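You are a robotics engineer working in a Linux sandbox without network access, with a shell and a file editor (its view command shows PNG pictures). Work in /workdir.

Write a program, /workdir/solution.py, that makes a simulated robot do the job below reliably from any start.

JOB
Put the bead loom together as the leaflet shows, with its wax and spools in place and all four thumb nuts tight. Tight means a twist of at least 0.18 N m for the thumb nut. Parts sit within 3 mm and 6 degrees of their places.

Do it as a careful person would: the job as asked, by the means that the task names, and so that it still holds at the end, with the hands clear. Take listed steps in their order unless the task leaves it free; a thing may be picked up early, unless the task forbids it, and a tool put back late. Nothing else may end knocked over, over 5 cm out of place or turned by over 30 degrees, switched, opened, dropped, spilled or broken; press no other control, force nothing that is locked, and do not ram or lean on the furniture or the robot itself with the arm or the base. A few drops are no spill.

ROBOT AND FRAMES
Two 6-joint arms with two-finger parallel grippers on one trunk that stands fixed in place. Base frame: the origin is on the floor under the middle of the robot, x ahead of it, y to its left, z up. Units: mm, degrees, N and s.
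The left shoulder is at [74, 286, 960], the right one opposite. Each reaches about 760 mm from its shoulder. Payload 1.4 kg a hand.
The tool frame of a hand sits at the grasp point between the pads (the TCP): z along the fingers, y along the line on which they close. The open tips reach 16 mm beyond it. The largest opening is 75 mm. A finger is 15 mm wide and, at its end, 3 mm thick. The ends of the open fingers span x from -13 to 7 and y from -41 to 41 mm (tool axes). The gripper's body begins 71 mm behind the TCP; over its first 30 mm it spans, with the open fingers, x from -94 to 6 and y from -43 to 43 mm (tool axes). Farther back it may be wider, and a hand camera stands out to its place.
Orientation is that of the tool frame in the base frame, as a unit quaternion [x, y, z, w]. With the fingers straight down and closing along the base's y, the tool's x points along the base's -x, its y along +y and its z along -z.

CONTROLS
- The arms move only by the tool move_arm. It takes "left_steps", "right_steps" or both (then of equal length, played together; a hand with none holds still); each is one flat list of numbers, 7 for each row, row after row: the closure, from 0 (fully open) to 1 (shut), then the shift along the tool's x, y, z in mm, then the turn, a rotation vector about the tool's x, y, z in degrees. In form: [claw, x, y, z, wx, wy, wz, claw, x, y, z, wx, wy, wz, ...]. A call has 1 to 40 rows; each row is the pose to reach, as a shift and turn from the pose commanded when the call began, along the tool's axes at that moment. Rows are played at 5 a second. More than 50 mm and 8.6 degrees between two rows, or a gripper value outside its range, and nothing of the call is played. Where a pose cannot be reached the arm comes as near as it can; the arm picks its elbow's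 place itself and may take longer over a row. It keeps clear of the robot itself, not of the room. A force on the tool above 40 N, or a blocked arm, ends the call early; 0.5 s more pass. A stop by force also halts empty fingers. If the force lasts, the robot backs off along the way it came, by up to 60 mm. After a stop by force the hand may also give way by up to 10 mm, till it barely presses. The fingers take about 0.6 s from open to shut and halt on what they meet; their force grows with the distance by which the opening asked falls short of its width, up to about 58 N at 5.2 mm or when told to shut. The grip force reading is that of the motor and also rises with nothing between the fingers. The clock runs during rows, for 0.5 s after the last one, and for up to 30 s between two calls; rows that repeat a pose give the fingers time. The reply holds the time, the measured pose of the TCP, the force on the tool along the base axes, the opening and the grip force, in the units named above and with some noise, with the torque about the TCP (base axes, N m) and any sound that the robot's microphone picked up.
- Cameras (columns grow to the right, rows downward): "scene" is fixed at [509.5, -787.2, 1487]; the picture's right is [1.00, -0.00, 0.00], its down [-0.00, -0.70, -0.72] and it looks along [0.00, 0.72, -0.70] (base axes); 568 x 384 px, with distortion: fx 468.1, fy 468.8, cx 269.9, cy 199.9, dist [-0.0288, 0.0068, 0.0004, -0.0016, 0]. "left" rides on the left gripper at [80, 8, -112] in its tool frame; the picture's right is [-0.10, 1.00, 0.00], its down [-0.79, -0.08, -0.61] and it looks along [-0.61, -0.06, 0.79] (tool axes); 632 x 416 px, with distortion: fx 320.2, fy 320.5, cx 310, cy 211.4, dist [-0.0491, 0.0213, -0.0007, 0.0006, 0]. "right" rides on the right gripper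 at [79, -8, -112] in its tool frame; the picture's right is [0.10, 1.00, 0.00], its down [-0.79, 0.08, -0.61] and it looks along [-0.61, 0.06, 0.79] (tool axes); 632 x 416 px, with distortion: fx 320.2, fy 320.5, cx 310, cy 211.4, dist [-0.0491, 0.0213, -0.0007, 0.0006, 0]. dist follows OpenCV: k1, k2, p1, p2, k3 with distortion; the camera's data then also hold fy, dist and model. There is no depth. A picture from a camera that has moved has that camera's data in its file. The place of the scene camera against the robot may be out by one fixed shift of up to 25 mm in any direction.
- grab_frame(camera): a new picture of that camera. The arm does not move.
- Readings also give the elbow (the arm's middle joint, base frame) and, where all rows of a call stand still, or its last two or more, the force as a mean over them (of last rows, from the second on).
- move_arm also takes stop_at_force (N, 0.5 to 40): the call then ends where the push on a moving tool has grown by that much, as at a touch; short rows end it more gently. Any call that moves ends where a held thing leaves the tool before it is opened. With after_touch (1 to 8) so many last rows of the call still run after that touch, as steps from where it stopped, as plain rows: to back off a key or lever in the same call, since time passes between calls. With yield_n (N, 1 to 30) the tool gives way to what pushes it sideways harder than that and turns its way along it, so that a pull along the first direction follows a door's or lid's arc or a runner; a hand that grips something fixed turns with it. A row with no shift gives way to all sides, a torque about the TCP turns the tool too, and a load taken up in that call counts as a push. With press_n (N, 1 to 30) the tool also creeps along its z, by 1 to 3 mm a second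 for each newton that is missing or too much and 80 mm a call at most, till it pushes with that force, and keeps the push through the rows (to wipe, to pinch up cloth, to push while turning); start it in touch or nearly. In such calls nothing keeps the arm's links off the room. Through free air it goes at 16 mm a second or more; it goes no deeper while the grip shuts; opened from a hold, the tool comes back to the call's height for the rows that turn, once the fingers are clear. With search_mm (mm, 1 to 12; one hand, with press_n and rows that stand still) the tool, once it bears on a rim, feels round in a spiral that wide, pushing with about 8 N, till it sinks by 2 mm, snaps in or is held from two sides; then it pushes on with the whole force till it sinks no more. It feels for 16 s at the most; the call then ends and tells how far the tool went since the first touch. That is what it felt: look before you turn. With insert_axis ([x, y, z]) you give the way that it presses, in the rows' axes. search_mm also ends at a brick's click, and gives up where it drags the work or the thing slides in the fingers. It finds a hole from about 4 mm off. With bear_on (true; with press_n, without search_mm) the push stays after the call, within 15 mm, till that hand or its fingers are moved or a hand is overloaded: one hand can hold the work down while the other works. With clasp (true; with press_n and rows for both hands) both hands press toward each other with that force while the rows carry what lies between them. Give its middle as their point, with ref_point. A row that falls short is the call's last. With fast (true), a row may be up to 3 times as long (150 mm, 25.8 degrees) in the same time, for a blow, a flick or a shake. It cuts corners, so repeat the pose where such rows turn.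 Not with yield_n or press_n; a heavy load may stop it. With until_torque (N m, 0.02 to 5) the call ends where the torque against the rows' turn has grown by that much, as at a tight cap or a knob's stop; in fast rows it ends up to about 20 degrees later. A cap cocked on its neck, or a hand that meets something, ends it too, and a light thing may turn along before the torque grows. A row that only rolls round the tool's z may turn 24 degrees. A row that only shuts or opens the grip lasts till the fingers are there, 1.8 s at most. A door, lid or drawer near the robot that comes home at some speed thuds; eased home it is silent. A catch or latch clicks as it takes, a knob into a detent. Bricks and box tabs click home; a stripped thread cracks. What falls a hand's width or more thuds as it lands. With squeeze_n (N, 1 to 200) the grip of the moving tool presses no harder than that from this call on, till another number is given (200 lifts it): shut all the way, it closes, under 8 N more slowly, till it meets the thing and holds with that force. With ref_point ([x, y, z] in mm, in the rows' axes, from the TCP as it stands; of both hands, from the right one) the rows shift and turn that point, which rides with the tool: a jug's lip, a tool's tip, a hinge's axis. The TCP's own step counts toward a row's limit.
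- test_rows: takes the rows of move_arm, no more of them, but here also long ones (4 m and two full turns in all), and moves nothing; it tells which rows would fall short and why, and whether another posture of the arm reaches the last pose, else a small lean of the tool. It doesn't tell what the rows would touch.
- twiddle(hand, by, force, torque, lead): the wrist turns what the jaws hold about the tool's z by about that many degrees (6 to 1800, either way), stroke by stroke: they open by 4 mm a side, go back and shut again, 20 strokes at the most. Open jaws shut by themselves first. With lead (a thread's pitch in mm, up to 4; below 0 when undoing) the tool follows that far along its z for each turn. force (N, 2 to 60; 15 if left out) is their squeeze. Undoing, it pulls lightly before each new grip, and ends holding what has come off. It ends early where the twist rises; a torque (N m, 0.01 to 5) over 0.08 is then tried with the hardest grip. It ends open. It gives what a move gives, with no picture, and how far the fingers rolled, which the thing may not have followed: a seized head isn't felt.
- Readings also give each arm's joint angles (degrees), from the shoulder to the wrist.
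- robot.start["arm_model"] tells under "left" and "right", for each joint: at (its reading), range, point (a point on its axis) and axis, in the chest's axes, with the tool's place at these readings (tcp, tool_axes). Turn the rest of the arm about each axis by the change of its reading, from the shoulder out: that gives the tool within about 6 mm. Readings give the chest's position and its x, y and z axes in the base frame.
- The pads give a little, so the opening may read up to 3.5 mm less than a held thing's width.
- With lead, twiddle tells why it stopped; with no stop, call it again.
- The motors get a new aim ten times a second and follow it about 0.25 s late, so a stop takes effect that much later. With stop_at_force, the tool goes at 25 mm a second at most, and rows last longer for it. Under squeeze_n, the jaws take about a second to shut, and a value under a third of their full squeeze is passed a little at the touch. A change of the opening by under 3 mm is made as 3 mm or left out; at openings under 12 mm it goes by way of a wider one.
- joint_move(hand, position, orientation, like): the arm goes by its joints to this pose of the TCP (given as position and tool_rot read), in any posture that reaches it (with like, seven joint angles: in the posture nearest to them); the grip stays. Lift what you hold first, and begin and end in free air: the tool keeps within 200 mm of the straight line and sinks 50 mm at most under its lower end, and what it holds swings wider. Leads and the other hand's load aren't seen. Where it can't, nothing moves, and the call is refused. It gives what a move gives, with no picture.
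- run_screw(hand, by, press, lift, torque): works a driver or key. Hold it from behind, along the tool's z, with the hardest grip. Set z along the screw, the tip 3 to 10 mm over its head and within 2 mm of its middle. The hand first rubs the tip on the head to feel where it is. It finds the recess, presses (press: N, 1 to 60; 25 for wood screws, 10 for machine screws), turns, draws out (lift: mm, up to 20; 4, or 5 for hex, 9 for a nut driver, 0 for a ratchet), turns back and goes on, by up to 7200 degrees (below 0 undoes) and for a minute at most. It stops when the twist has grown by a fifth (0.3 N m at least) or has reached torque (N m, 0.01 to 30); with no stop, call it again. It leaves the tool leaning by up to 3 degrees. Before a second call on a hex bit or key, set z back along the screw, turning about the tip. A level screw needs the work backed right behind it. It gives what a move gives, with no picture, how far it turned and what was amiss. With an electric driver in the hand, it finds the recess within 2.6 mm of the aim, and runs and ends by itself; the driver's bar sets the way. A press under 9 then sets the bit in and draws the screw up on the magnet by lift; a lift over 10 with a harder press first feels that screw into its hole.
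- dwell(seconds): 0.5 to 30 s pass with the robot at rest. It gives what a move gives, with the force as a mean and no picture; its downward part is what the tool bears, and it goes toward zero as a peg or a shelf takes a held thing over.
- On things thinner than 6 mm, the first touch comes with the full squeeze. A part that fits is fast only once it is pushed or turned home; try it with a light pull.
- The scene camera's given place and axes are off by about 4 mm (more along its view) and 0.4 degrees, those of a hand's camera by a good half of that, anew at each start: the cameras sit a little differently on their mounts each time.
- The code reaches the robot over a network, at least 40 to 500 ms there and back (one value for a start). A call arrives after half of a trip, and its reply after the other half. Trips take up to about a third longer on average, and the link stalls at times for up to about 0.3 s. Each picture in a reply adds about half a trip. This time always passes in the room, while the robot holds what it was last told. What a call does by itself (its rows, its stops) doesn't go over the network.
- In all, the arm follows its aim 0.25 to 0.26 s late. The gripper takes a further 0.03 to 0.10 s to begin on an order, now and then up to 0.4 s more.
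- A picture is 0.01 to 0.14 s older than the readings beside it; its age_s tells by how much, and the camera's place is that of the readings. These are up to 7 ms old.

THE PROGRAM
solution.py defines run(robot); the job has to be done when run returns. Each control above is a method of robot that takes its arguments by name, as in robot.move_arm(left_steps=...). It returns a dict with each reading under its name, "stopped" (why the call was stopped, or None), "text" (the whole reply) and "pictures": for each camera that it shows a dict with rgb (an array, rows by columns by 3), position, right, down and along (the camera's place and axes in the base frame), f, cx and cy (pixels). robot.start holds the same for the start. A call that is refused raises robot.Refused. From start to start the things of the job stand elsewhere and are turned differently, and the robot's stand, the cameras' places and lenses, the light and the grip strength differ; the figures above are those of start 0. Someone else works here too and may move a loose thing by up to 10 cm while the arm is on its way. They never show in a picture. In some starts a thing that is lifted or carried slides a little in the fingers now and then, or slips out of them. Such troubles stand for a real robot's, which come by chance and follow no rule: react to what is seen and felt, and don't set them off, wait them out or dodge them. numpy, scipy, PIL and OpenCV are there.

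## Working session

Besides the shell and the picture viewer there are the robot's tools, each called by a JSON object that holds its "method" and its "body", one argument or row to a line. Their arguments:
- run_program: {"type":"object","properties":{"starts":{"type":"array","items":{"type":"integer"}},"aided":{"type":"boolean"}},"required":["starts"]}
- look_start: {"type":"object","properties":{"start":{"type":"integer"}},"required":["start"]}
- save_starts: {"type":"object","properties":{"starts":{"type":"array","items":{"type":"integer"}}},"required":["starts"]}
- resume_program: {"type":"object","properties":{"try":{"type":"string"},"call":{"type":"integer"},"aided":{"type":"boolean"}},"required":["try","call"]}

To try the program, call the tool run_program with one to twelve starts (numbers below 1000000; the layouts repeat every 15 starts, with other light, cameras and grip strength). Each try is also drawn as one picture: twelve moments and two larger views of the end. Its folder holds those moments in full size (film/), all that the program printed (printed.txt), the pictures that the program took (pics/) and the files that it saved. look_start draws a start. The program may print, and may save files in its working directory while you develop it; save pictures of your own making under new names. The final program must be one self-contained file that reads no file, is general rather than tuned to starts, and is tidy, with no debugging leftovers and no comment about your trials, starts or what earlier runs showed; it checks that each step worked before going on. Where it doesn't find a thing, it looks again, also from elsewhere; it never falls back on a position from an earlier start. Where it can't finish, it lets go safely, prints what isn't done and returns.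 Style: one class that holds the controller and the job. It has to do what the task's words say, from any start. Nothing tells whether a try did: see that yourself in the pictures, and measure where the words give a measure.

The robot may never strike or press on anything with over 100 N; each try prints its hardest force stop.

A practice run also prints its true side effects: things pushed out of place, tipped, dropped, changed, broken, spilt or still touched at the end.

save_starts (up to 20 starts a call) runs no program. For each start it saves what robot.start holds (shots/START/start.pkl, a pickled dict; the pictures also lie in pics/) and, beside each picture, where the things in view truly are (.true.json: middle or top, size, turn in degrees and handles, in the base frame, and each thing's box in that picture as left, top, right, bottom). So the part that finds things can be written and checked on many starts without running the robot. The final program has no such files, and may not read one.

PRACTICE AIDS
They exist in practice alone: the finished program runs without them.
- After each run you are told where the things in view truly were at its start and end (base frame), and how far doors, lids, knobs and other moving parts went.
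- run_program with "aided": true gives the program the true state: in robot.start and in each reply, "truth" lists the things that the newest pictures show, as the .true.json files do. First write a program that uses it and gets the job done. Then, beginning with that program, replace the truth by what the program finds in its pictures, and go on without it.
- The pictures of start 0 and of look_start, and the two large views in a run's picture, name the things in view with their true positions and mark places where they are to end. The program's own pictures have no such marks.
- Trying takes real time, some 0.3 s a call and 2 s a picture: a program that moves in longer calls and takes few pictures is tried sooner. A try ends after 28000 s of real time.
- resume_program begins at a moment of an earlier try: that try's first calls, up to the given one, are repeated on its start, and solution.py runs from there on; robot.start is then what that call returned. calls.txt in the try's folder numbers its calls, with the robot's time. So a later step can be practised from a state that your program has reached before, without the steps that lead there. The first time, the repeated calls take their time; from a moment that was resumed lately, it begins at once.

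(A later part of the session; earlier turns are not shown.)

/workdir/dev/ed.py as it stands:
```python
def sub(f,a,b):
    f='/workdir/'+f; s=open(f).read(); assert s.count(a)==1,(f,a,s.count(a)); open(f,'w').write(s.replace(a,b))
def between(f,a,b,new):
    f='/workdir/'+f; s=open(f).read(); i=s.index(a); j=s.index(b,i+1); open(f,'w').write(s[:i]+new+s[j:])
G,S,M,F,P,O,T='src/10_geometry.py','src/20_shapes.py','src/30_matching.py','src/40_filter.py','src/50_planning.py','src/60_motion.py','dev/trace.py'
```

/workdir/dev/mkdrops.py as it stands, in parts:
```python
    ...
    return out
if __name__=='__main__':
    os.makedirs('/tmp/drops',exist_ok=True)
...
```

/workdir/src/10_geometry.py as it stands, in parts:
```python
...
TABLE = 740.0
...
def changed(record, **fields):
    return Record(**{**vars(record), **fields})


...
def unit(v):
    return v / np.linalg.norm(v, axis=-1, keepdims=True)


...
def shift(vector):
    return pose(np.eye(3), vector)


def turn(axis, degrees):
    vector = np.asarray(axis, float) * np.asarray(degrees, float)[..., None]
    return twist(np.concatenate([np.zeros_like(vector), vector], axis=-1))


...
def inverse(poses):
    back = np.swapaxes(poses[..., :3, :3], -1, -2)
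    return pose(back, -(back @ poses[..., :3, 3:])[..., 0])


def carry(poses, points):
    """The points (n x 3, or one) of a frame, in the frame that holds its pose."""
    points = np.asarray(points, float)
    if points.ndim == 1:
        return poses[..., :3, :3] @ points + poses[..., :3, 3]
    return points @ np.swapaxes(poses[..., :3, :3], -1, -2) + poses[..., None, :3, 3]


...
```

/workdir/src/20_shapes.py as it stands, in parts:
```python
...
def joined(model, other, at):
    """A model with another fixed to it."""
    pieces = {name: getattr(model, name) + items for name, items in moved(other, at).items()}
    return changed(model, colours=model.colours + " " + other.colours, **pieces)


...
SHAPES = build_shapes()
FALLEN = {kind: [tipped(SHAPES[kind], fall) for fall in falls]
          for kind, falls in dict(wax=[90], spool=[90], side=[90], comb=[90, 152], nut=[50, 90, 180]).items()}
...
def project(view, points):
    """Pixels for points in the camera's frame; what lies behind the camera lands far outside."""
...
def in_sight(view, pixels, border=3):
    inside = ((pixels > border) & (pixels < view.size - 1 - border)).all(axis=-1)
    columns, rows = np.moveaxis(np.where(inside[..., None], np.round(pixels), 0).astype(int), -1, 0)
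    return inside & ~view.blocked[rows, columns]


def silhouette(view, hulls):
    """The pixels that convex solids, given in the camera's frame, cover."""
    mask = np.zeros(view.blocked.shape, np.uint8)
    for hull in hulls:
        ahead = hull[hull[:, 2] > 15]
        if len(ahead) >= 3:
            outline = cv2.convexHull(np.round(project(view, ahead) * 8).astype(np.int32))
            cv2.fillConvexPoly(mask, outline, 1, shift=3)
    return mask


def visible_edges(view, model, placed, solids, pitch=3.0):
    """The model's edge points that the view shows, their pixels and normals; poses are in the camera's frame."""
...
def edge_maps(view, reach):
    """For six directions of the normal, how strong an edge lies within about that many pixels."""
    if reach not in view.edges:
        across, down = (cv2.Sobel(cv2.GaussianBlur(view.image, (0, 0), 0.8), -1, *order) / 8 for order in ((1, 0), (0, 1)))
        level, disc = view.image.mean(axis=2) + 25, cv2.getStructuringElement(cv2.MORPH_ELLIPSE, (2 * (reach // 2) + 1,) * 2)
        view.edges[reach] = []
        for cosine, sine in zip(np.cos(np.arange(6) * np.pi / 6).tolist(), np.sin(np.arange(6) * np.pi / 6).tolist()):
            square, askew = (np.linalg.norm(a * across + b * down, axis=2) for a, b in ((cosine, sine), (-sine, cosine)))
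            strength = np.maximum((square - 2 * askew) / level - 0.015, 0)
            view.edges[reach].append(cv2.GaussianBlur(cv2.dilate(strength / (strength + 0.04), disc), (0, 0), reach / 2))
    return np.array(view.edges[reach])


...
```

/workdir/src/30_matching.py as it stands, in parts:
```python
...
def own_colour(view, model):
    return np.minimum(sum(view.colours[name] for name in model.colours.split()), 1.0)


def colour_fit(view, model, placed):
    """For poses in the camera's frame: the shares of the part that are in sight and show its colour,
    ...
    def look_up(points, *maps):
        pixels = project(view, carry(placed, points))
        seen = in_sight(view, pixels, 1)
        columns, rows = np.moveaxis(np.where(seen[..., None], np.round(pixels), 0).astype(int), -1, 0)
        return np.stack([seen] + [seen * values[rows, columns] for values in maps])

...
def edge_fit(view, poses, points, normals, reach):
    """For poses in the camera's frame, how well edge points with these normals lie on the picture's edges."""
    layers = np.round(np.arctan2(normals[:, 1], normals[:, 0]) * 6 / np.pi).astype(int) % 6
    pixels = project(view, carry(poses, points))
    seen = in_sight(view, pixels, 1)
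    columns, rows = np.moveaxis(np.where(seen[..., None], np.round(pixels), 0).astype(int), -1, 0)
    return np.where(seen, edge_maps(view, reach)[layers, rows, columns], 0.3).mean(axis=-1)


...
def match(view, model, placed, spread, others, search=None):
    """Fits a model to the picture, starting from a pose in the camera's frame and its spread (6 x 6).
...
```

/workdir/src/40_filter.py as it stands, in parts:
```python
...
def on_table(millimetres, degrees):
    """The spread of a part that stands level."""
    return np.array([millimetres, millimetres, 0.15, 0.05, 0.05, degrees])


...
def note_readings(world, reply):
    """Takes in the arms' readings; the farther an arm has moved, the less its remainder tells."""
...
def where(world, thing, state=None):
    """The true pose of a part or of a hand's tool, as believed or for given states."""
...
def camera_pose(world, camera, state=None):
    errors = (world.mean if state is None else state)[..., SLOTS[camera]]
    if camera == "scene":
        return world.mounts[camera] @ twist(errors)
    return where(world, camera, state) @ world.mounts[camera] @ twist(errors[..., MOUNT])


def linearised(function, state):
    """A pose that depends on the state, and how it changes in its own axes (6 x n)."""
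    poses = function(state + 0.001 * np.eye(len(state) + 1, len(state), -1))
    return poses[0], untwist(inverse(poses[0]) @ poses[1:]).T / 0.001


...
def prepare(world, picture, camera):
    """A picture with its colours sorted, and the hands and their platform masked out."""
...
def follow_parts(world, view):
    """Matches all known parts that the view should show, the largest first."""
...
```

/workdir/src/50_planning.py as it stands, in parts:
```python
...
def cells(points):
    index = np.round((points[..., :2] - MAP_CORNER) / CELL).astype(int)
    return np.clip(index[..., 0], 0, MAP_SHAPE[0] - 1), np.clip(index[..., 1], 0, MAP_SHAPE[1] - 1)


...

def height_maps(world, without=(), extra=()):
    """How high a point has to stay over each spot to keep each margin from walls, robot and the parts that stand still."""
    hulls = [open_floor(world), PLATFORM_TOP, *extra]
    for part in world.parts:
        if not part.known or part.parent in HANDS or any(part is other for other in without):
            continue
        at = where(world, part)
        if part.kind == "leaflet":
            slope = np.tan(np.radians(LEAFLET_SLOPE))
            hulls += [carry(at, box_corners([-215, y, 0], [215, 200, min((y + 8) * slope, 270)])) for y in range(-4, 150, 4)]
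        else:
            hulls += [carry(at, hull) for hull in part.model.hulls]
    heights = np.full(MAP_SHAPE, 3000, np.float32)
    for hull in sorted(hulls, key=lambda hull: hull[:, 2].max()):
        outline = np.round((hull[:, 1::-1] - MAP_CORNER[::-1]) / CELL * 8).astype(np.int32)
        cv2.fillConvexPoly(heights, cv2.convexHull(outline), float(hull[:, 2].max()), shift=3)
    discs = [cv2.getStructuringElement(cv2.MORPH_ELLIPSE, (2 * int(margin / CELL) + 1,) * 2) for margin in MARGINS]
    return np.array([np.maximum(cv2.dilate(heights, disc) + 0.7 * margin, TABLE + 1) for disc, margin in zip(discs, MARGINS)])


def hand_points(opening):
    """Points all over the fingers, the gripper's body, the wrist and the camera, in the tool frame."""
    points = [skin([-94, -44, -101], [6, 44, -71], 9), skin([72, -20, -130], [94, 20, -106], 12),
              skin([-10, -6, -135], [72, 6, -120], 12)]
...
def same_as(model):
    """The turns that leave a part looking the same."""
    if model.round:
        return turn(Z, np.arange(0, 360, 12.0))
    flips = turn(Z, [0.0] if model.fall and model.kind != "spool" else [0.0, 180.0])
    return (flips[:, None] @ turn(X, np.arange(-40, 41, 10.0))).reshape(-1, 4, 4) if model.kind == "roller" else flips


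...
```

```bash
cd /workdir/dev; cat > /tmp/e.py <<'E'
from ed import *
sub(S,'''def silhouette(view, hulls):''','''def sightings(view, points):
    """For points in the camera's frame: whether each is in sight, and its row and column if so."""
    pixels = project(view, points)
    seen = in_sight(view, pixels, 1)
    columns, rows = np.moveaxis(np.where(seen[..., None], np.round(pixels), 0).astype(int), -1, 0)
    return seen, rows, columns


def silhouette(view, hulls):''')
sub(S,'''/ level - 0.015, 0)
''','''/ level - 0.015, 0) * ~view.blocked
''')
sub(M,'''        pixels = project(view, carry(placed, points))
        seen = in_sight(view, pixels, 1)
        columns, rows = np.moveaxis(np.where(seen[..., None], np.round(pixels), 0).astype(int), -1, 0)
''','''        seen, rows, columns = sightings(view, carry(placed, points))
''')
sub(M,'''    pixels = project(view, carry(poses, points))
    seen = in_sight(view, pixels, 1)
    columns, rows = np.moveaxis(np.where(seen[..., None], np.round(pixels), 0).astype(int), -1, 0)
''','''    seen, rows, columns = sightings(view, carry(poses, points))
''')
sub(P,'''def height_maps(world, without=(), extra=()):
    """How high a point has to stay over each spot to keep each margin from walls, robot and the parts that stand still."""
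''','''def relief(world, without=(), extra=()):
    """The height at each spot of walls, robot and the parts that stand still."""
''')
sub(P,'''float(hull[:, 2].max()), shift=3)
''','''float(hull[:, 2].max()), shift=3)
    return heights


def height_maps(world, without=(), extra=()):
    """How high a point has to stay over each spot to keep each of the margins."""
    heights = relief(world, without, extra)
''')
open('/workdir/src/55_dropped.py','w').write('''

# -------------------------------------------------------------------------------- dropped parts

def without_known_edges(world, view):
    """The view with the edges of all known parts masked out."""
    back, mask = inverse(camera_pose(world, view.camera)), np.zeros(view.blocked.shape, np.uint8)
    solids = [(part.model, back @ where(world, part)) for part in world.parts if part.known]
    for model, at in solids:
        columns, rows = np.round(visible_edges(view, model, at, solids, 1.5)[1]).astype(int).T
        mask[rows, columns] = 1
    return changed(view, edges={}, blocked=view.blocked | (cv2.dilate(mask, cv2.getStructuringElement(cv2.MORPH_ELLIPSE, (5, 5))) > 0))


def resting_poses(world, view, model):
    """Heading by heading, the poses in which a part would lie on the table or on other things, near pixels of its colour."""
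    camera, heights, steps = camera_pose(world, view.camera), np.maximum(relief(world), TABLE), np.arange(-400, 400, 3.5)
    spots = np.stack(np.meshgrid(camera[0, 3] + steps, camera[1, 3] + steps, 0), axis=-1).reshape(-1, 3)
    seen, rows, columns = sightings(view, carry(inverse(camera) @ shift(np.outer(TABLE + np.arange(10, 90, 12), Z)), spots))
    spots = spots[(seen & (own_colour(view, model)[rows, columns] > 0.5)).any(axis=0) & (heights[cells(spots)] < TABLE + 95)]
    length = model.corners[:, 0].max()
    keel, slopes = np.linspace(9 - length, length - 9, 18), np.linspace(-0.6, 0.6, 25 if length > 30 else 3)
    for yaw in [0.0] if model.round else np.arange(0, 360 if len(same_as(model)) == 1 else 180, min(450 / length, 18)):
        ground = heights[cells(spots[:, None] + keel[:, None] * turn(Z, yaw)[:3, 0])]
        levels = np.stack([(ground - slope * keel).max(axis=1) + 2 * abs(slope) for slope in slopes])
        pitch = -np.degrees(np.arctan(slopes[levels.argmin(axis=0)]))
        yield shift(spots + levels.min(axis=0)[:, None] * Z) @ turn(Z, yaw) @ turn(Y, pitch) @ model.resting


def telling_poses(world, view, novel, model):
    """The few resting poses at which the colours fit, and at which the part accounts best for edges that no known part does."""
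    back, poses, scores, found = inverse(camera_pose(world, view.camera)), np.zeros((0, 4, 4)), np.zeros(0), []
    for batch in resting_poses(world, view, model):
        colours = colour_fit(view, model, back @ batch)
        batch = batch[(colours.own > 0.5) & (colours.seen > 0.5) & (colours.bare < 0.3)]
        tiles = np.round(batch[:, :2, 3] / 90) @ [1, 100]
        for some in (batch[tiles == tile] for tile in np.unique(tiles)):
            sample = back @ some[len(some) // 2]
            points, _, normals = visible_edges(view, model, sample, [(model, sample)], 3 + model.body[0] / 20)
            if len(points) > 15:
                poses, scores = np.vstack([poses, some]), np.append(scores, edge_fit(novel, back @ some, points, normals, 3))
    while len(found) < 3 and scores.max(initial=0) > 0.35:
        found.append(poses[np.argmax(scores)])
        scores[np.linalg.norm((poses - found[-1])[:, :3] @ [20, 0, 0, 1], axis=1) < 15] = 0
    return found


def dropped_finds(world, view, kind):
    """Where and which way up the view shows such a part, among or on top of the known ones."""
    back, novel = inverse(camera_pose(world, view.camera)), without_known_edges(world, view)
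    others = [(part.model, back @ where(world, part), False) for part in world.parts if part.known]
    for model in [SHAPES[kind], *FALLEN.get(kind, [])]:
        for place in telling_poses(world, view, novel, model):
            propped = not SHAPES[kind].round and (place @ inverse(model.resting))[2, 3] > TABLE + 1
            leeway = on_table(3.0, 6.0) + propped * np.array([0, 0, 6, 8, 4, 0])
            placed, rates = linearised(lambda state: inverse(camera_pose(world, view.camera, state)) @ place, world.mean)
            fit = match(novel, model, placed, rates @ world.cov @ rates.T + np.diag(leeway ** 2), others, "edges")
            if fit:
                yield Record(model=model, place=place, fit=fit, leeway=leeway, colours=colour_fit(view, model, fit.pose), novel=novel, others=others)
''')
E
PYTHONPATH=. python3 /tmp/e.py; cat > d1.py <<'E'
"""d1.py pattern [max pictures] : finds on the drop set -> /tmp/finds/*.pkl"""
import os; os.environ['OPENBLAS_NUM_THREADS']='1'
from lib import *
from multiprocessing import Pool
cv2.setNumThreads(1)
def refresh(w):
    for p in w.parts+w.fitted:
        f=p.model.fall; p.model=[m for m in FALLEN[p.kind] if m.fall==f][0] if f else SHAPES[p.kind]
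    for p in w.fitted: w.bed.model=joined(w.bed.model,p.model,p.base)
def views(f,most):
    w,kind,t,items=pickle.load(open(f,'rb')); refresh(w)
    for c,cam,reply,pic in items[:most]:
        note_readings(w,reply); view=prepare(w,pic,cam); follow_parts(w,view); yield w,kind,t,c,view
def work(f):
    out=[]
    for w,kind,t,c,view in views(f,MOST):
        t0=time.time(); C=camera_pose(w,view.camera); v=np.array(t['centre'])-C[:3,3]; finds=[]
        vis=bool(sightings(view,carry(inverse(C),np.array([t['centre']])))[0][0])
        for x in dropped_finds(w,view,kind):
            P=C@x.fit.pose; m=x.model; mid=carry(P,(m.corners.min(0)+m.corners.max(0))/2)
            pts,_,nr=visible_edges(x.novel,m,x.fit.pose,[(m,x.fit.pose)]+[o[:2] for o in x.others]); full=len(visible_edges(changed(view,blocked=view.blocked&False),m,x.fit.pose,[(m,x.fit.pose)])[0])
            finds.append(dict(fall=m.fall,err=np.linalg.norm((mid-t['centre'])[:2]),dz=mid[2]-t['centre'][2],s=x.fit.support,n=x.fit.count,full=full,e=float(edge_fit(x.novel,x.fit.pose,pts,nr,2)) if len(pts) else 0,P=P,pose=x.fit.pose,**{k:float(v) for k,v in vars(x.colours).items()}))
        out.append(dict(call=c,vis=vis,dist=np.linalg.norm(v),ang=np.degrees(np.arccos(-unit(v)[2])),finds=finds,time=time.time()-t0))
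    pickle.dump((kind,t,out),open(f.replace('drops','finds'),'wb'))
if __name__=='__main__':
    os.makedirs('/tmp/finds',exist_ok=True); MOST=int(sys.argv[2]) if len(sys.argv)>2 else 5
    fs=[f for p in sys.argv[1].split(',') for f in sorted(glob.glob(f'/tmp/drops/*{p}*.pkl'))]
    Pool(2).map(work,fs,1)
E
cat > d2.py <<'E'
import glob,pickle,sys
for f in [f for p in sys.argv[1].split(',') for f in sorted(glob.glob(f'/tmp/finds/*{p}*.pkl'))]:
    kind,t,out=pickle.load(open(f,'rb')); print(f[11:-4],kind,t['centre'],t['tilt'])
    for o in out:
        fs=sorted(o['finds'],key=lambda x:-x['s']); good=[x for x in fs if x['err']<16][:1]; bad=[x for x in fs if x['err']>=16][:1]
        print('  ',o['call'],'V' if o['vis'] else '-','d%.0f a%.0f t%.0f'%(o['dist'],o['ang'],o['time']),' | '.join(('OK ' if x['err']<16 else 'xx ')+'f{fall} err{err:.0f} dz{dz:.0f} s{s:.2f} e{e:.2f} n{n}/{full} own{own:.2f} seen{seen:.2f} c{score:.2f}'.format(**x) for x in good+bad))
E
time python3 d1.py 59_0212,40_0235,37_1915,56_0233,36_0050,37_0077,38_0153,39_0177 3; python3 d2.py 59_0212,40_0235,37_1915,56_0233,36_0050,37_0077,38_0153,39_0177
```

```text
044_start59_0212 roller [423.0, 242.0, 753.0] 109
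   214 V d291 a13 t3 OK f0 err4 dz-0 s0.61 e0.63 n151/152 own1.00 seen0.86 c0.67
   217 V d316 a47 t3 OK f0 err5 dz-0 s0.45 e0.48 n123/202 own1.00 seen1.00 c0.33
   220 V d290 a12 t3 OK f0 err4 dz-0 s0.66 e0.65 n163/164 own1.00 seen1.00 c0.68 | xx f0 err407 dz37 s0.47 e0.49 n62/143 own0.79 seen0.73 c0.25
042_start40_0235 roller [276.0, 134.0, 753.0] 66
   237 V d296 a7 t2 OK f0 err2 dz-0 s0.59 e0.56 n172/230 own1.00 seen1.00 c0.47
   240 V d288 a24 t4 OK f0 err2 dz0 s0.58 e0.53 n99/184 own0.99 seen1.00 c0.35 | xx f0 err358 dz26 s0.38 e0.38 n160/161 own0.79 seen1.00 c0.35
   243 V d295 a4 t2 OK f0 err2 dz-0 s0.54 e0.57 n168/218 own1.00 seen1.00 c0.42
042_start37_1915 roller [411.0, 268.0, 761.0] 126
   1917 V d298 a17 t4 OK f0 err4 dz-2 s0.53 e0.56 n183/216 own1.00 seen1.00 c0.09 | xx f0 err31 dz1 s0.39 e0.43 n123/167 own0.86 seen1.00 c-0.08
   1920 V d251 a50 t6 xx f0 err298 dz37 s0.38 e0.38 n89/127 own0.25 seen1.00 c0.14
   1923 V d282 a8 t3 OK f0 err3 dz-2 s0.61 e0.56 n110/128 own1.00 seen0.77 c0.18 | xx f0 err434 dz13 s0.36 e0.44 n81/143 own0.37 seen0.73 c0.09
044_start56_0233 roller [409.0, 104.0, 802.0] 27
   235 V d258 a20 t2 
   238 V d262 a35 t3 OK f0 err3 dz-2 s0.63 e0.58 n140/238 own0.99 seen1.00 c0.50
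   241 V d237 a15 t2 OK f0 err3 dz2 s0.76 e0.71 n133/187 own1.00 seen0.91 c0.40
042_start36_0050 wax [401.0, 135.0, 768.0] 0
   52 V d269 a10 t1 OK f0 err0 dz-2 s0.68 e0.81 n104/115 own1.00 seen1.00 c0.84
   55 V d267 a37 t1 OK f0 err2 dz-2 s0.68 e0.73 n81/107 own0.98 seen1.00 c0.81
   58 V d260 a7 t1 OK f0 err2 dz-2 s0.71 e0.82 n53/57 own1.00 seen0.57 c0.50
042_start37_0077 wax [503.0, -19.0, 774.0] 90
   80 V d305 a36 t1 OK f90 err4 dz-1 s0.40 e0.37 n44/79 own0.60 seen0.68 c0.33
   83 V d287 a33 t1 OK f90 err2 dz-1 s0.71 e0.56 n56/71 own0.86 seen1.00 c0.74
   86 V d331 a40 t1 OK f90 err3 dz-1 s0.59 e0.40 n49/53 own0.68 seen1.00 c0.51
042_start38_0153 side [548.0, 166.0, 765.0] 90
   155 V d304 a30 t8 OK f90 err1 dz-5 s0.80 e0.78 n213/309 own0.96 seen0.55 c0.45 | xx f90 err74 dz3 s0.73 e0.69 n166/238 own1.00 seen0.45 c0.29
   158 V d296 a51 t17 OK f90 err1 dz-0 s0.78 e0.75 n379/417 own0.67 seen1.00 c0.62 | xx f90 err24 dz-3 s0.64 e0.65 n266/323 own0.77 seen1.00 c0.58
   161 V d339 a37 t10 OK f90 err1 dz1 s0.78 e0.72 n212/332 own0.94 seen0.64 c0.50 | xx f90 err81 dz8 s0.54 e0.54 n228/308 own0.84 seen0.55 c0.32
042_start39_0177 side [477.0, 237.0, 780.0] 7
   179 V d286 a24 t7 OK f0 err12 dz-1 s0.59 e0.56 n260/415 own1.00 seen0.52 c0.36 | xx f0 err28 dz-6 s0.63 e0.59 n205/388 own1.00 seen0.52 c0.07
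   182 V d303 a54 t18 OK f0 err1 dz-0 s0.75 e0.67 n363/393 own0.92 seen1.00 c0.77 | xx f90 err224 dz-8 s0.45 e0.43 n114/210 own0.75 seen0.61 c0.09
   185 V d279 a23 t7 xx f0 err57 dz-4 s0.47 e0.44 n205/405 own0.99 seen0.55 c0.28
real	0m59.280s
user	1m54.424s
sys	0m2.571s
```

```bash
cd /workdir/dev; rm /tmp/drops/*{43_start47_0106,43_start49_0106,43_start50_0106,44_start54_0107,44_start61_0103}*; time python3 d1.py start 6; cat > d3.py <<'E'
import glob,pickle,sys,numpy as np
def lie(kind,t):
    a=t['tilt']
    if kind=='roller': return 0
    if kind in('wax','spool','side'): return 90 if 45<a<135 else 0
    return min({'comb':[0,90,152],'nut':[0,50,90,180]}[kind],key=lambda f:abs(f-a))
Q=eval('lambda x:'+(sys.argv[1] if len(sys.argv)>1 else "x['s']+x['score']"))
A=eval('lambda x:'+(sys.argv[2] if len(sys.argv)>2 else "x['s']>.5 and x['own']>.6 and x['seen']>.8 and x['n']>.55*x['full'] and x['bare']<.15"))
st=dict(ok=0,miss=0,none=0,false=0,lie=0); never=[]
for f in sorted(glob.glob('/tmp/finds/*.pkl')):
    kind,t,out=pickle.load(open(f,'rb')); got=0
    for o in out:
        fs=sorted([x for x in o['finds'] if A(x)],key=lambda x:-Q(x)); fm=lambda x:'f{fall} err{err:.0f} dz{dz:.0f} s{s:.2f} e{e:.2f} n{n}/{full} own{own:.2f} seen{seen:.2f} c{score:.2f}'.format(**x)
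        r='none' if not fs and not o['vis'] else 'miss' if not fs else 'false' if fs[0]['err']>12 else 'lie' if fs[0]['fall']!=lie(kind,t) else 'ok'
        st[r]+=1; got+=r=='ok'
        if r in('false','lie'):
            good=sorted([x for x in o['finds'] if x['err']<12 and x['fall']==lie(kind,t)],key=lambda x:-Q(x))[:1]
            print(r,f[11:-4].replace('start',''),o['call'],kind,t['tilt'],'d%.0f a%.0f'%(o['dist'],o['ang']),fm(fs[0]),'| true',*map(fm,good))
    if not got: never.append(f[11:-4].replace('start','')+kind)
print(st,never)
E
python3 d3.py
```

```text
false 042_37_0236 248 side 90 d338 a42 f90 err37 dz0 s0.65 e0.62 n268/352 own0.90 seen0.82 c0.58 | true f90 err2 dz0 s0.81 e0.81 n250/292 own0.89 seen0.70 c0.63
lie 042_40_0314 316 comb 152 d308 a31 f90 err4 dz3 s0.73 e0.64 n172/173 own1.00 seen1.00 c0.99 | true f152 err3 dz2 s0.61 e0.70 n174/174 own0.99 seen1.00 c0.99
false 042_40_0437 439 nut 90 d314 a26 f50 err114 dz16 s0.65 e0.66 n66/103 own0.95 seen1.00 c0.97 | true f90 err2 dz0 s0.63 e0.49 n59/72 own0.60 seen1.00 c0.65
lie 042_40_0509 511 nut 180 d316 a21 f50 err1 dz5 s0.64 e0.74 n55/79 own0.94 seen0.95 c0.86 | true f180 err1 dz0 s0.72 e0.75 n59/70 own0.96 seen1.00 c0.77
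false 042_40_0646 655 nut 47 d555 a64 f50 err256 dz3 s0.52 e0.50 n46/75 own0.62 seen1.00 c0.42 | true
{'ok': 134, 'miss': 53, 'none': 35, 'false': 3, 'lie': 2} ['042_36_0226side', '042_37_0158spool', '042_37_0236side', '042_40_0437nut', '042_41_0232side', '043_51_0099side', '044_62_0122side']
real	7m17.769s
user	13m57.658s
sys	0m6.678s
```

```bash
cd /workdir/dev; cat > d4.py <<'E'
import glob,pickle,sys,numpy as np
exec(open('d3.py').read().split('Q=eval')[0])
D=[(f,*pickle.load(open(f,'rb'))) for f in sorted(glob.glob('/tmp/finds/*.pkl'))]
for q in sys.argv[1:]:
    Q=lambda x:eval(q,dict(x,c=x['score'],np=np)); M={}
    for f,kind,t,out in D:
        for o in out:
            good=[x for x in o['finds'] if x['err']<12 and x['fall']==lie(kind,t) and x['seen']>.9 and x['own']>.7]; bad=[x for x in o['finds'] if x['err']<(12 if kind in('nut','wax','spool') else 90) and (x['fall']!=lie(kind,t) or x['err']>12)]
            if good and bad and o['dist']<400: M.setdefault(kind,[]).append((max(map(Q,good))-max(map(Q,bad)),lie(kind,t),max(bad,key=Q)['fall'],o['dist'],o['ang']))
    print(q)
    for k,v in M.items(): print('  ',k,len(v),'med %.2f'%np.median([m[0] for m in v]),' '.join('%.2f(%d>%d d%.0f a%.0f)'%m for m in sorted(v)[:4]))
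E
python3 d4.py "s+c" "s" "e" "s+e+c" "e+c" "(s+e)/2+c/3"; python3 show.py 042_start40 316r,439,511r,513r 1.25
```

```text
s+c
   comb 20 med 0.25 -0.12(152>90 d308 a31) 0.08(152>90 d300 a34) 0.09(0>152 d213 a34) 0.13(152>90 d213 a34)
   wax 30 med 0.30 0.13(0>90 d289 a38) 0.16(0>90 d267 a37) 0.16(0>90 d216 a35) 0.19(0>90 d302 a34)
   spool 2 med 0.52 0.52(90>0 d324 a32) 0.52(90>0 d303 a28)
   side 7 med 0.41 0.00(90>90 d296 a54) 0.05(90>90 d296 a51) 0.25(0>0 d267 a54) 0.41(0>0 d319 a47)
   roller 2 med 0.30 0.30(0>0 d247 a36) 0.31(0>0 d298 a17)
   nut 31 med 0.21 -0.00(180>50 d316 a21) 0.05(180>0 d326 a26) 0.06(180>0 d334 a41) 0.08(180>0 d304 a34)
s
   comb 20 med 0.17 -0.12(152>90 d308 a31) 0.06(152>90 d300 a34) 0.10(0>152 d213 a34) 0.11(152>90 d213 a34)
   wax 30 med 0.27 0.11(0>90 d216 a35) 0.14(0>90 d289 a38) 0.15(0>90 d209 a35) 0.16(0>90 d301 a35)
   spool 2 med 0.31 0.31(90>0 d324 a32) 0.31(90>0 d303 a28)
   side 7 med 0.21 -0.07(90>90 d296 a51) -0.02(90>90 d296 a54) 0.17(90>90 d322 a43) 0.21(0>0 d319 a27)
   roller 2 med 0.11 0.08(0>0 d247 a36) 0.13(0>0 d298 a17)
   nut 31 med 0.20 0.02(180>0 d304 a34) 0.05(180>0 d326 a26) 0.07(180>0 d334 a41) 0.08(180>0 d316 a21)
e
   comb 20 med 0.10 0.04(152>90 d300 a34) 0.05(152>90 d213 a34) 0.06(152>90 d308 a31) 0.06(0>152 d301 a47)
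   wax 30 med 0.22 0.13(90>0 d296 a35) 0.16(0>90 d336 a48) 0.17(90>0 d308 a24) 0.17(90>0 d210 a36)
   spool 2 med 0.28 0.26(90>0 d303 a28) 0.30(90>0 d324 a32)
   side 7 med 0.16 -0.07(90>90 d296 a51) -0.02(90>90 d296 a54) 0.14(90>90 d322 a43) 0.16(0>0 d267 a54)
   roller 2 med 0.07 0.02(0>0 d247 a36) 0.13(0>0 d298 a17)
   nut 31 med 0.06 -0.05(180>0 d316 a21) -0.03(50>0 d302 a12) -0.02(180>0 d304 a34) -0.01(180>0 d326 a26)
s+e+c
   comb 20 med 0.35 -0.07(152>90 d308 a31) 0.12(152>90 d300 a34) 0.17(0>152 d213 a34) 0.18(152>90 d213 a34)
   wax 30 med 0.50 0.33(0>90 d289 a38) 0.39(0>90 d267 a37) 0.40(0>90 d216 a35) 0.41(90>0 d296 a35)
   spool 2 med 0.80 0.78(90>0 d303 a28) 0.82(90>0 d324 a32)
   side 7 med 0.63 -0.02(90>90 d296 a51) -0.01(90>90 d296 a54) 0.41(0>0 d267 a54) 0.63(0>90 d325 a43)
   roller 2 med 0.38 0.32(0>0 d247 a36) 0.44(0>0 d298 a17)
   nut 31 med 0.31 0.01(180>0 d316 a21) 0.04(180>0 d326 a26) 0.07(180>0 d304 a34) 0.09(180>0 d334 a41)
e+c
   comb 20 med 0.13 -0.02(0>152 d328 a43) 0.06(152>90 d308 a31) 0.06(152>90 d300 a34) 0.07(0>152 d213 a34)
   wax 30 med 0.26 0.14(90>0 d296 a35) 0.17(90>0 d210 a36) 0.19(0>90 d289 a38) 0.22(0>90 d336 a48)
   spool 2 med 0.49 0.47(90>0 d303 a28) 0.52(90>0 d324 a32)
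   side 7 med 0.33 0.01(90>90 d296 a54) 0.06(90>90 d296 a51) 0.19(0>0 d267 a54) 0.33(0>90 d325 a43)
   roller 2 med 0.27 0.24(0>0 d247 a36) 0.30(0>0 d298 a17)
   nut 31 med 0.11 -0.08(180>50 d316 a21) -0.01(180>0 d326 a26) -0.00(180>50 d334 a41) 0.01(180>50 d256 a45)
(s+e)/2+c/3
   comb 20 med 0.16 -0.03(152>90 d308 a31) 0.06(152>90 d300 a34) 0.09(152>90 d213 a34) 0.09(0>152 d213 a34)
   wax 30 med 0.24 0.17(0>90 d289 a38) 0.19(0>90 d216 a35) 0.20(0>90 d267 a37) 0.20(90>0 d296 a35)
   spool 2 med 0.36 0.35(90>0 d303 a28) 0.37(90>0 d324 a32)
   side 7 med 0.29 -0.03(90>90 d296 a51) -0.01(90>90 d296 a54) 0.20(0>0 d267 a54) 0.29(0>90 d325 a43)
   roller 2 med 0.16 0.12(0>0 d247 a36) 0.19(0>0 d298 a17)
   nut 31 med 0.15 0.01(180>0 d316 a21) 0.02(180>0 d326 a26) 0.02(180>0 d304 a34) 0.05(180>0 d334 a41)
```

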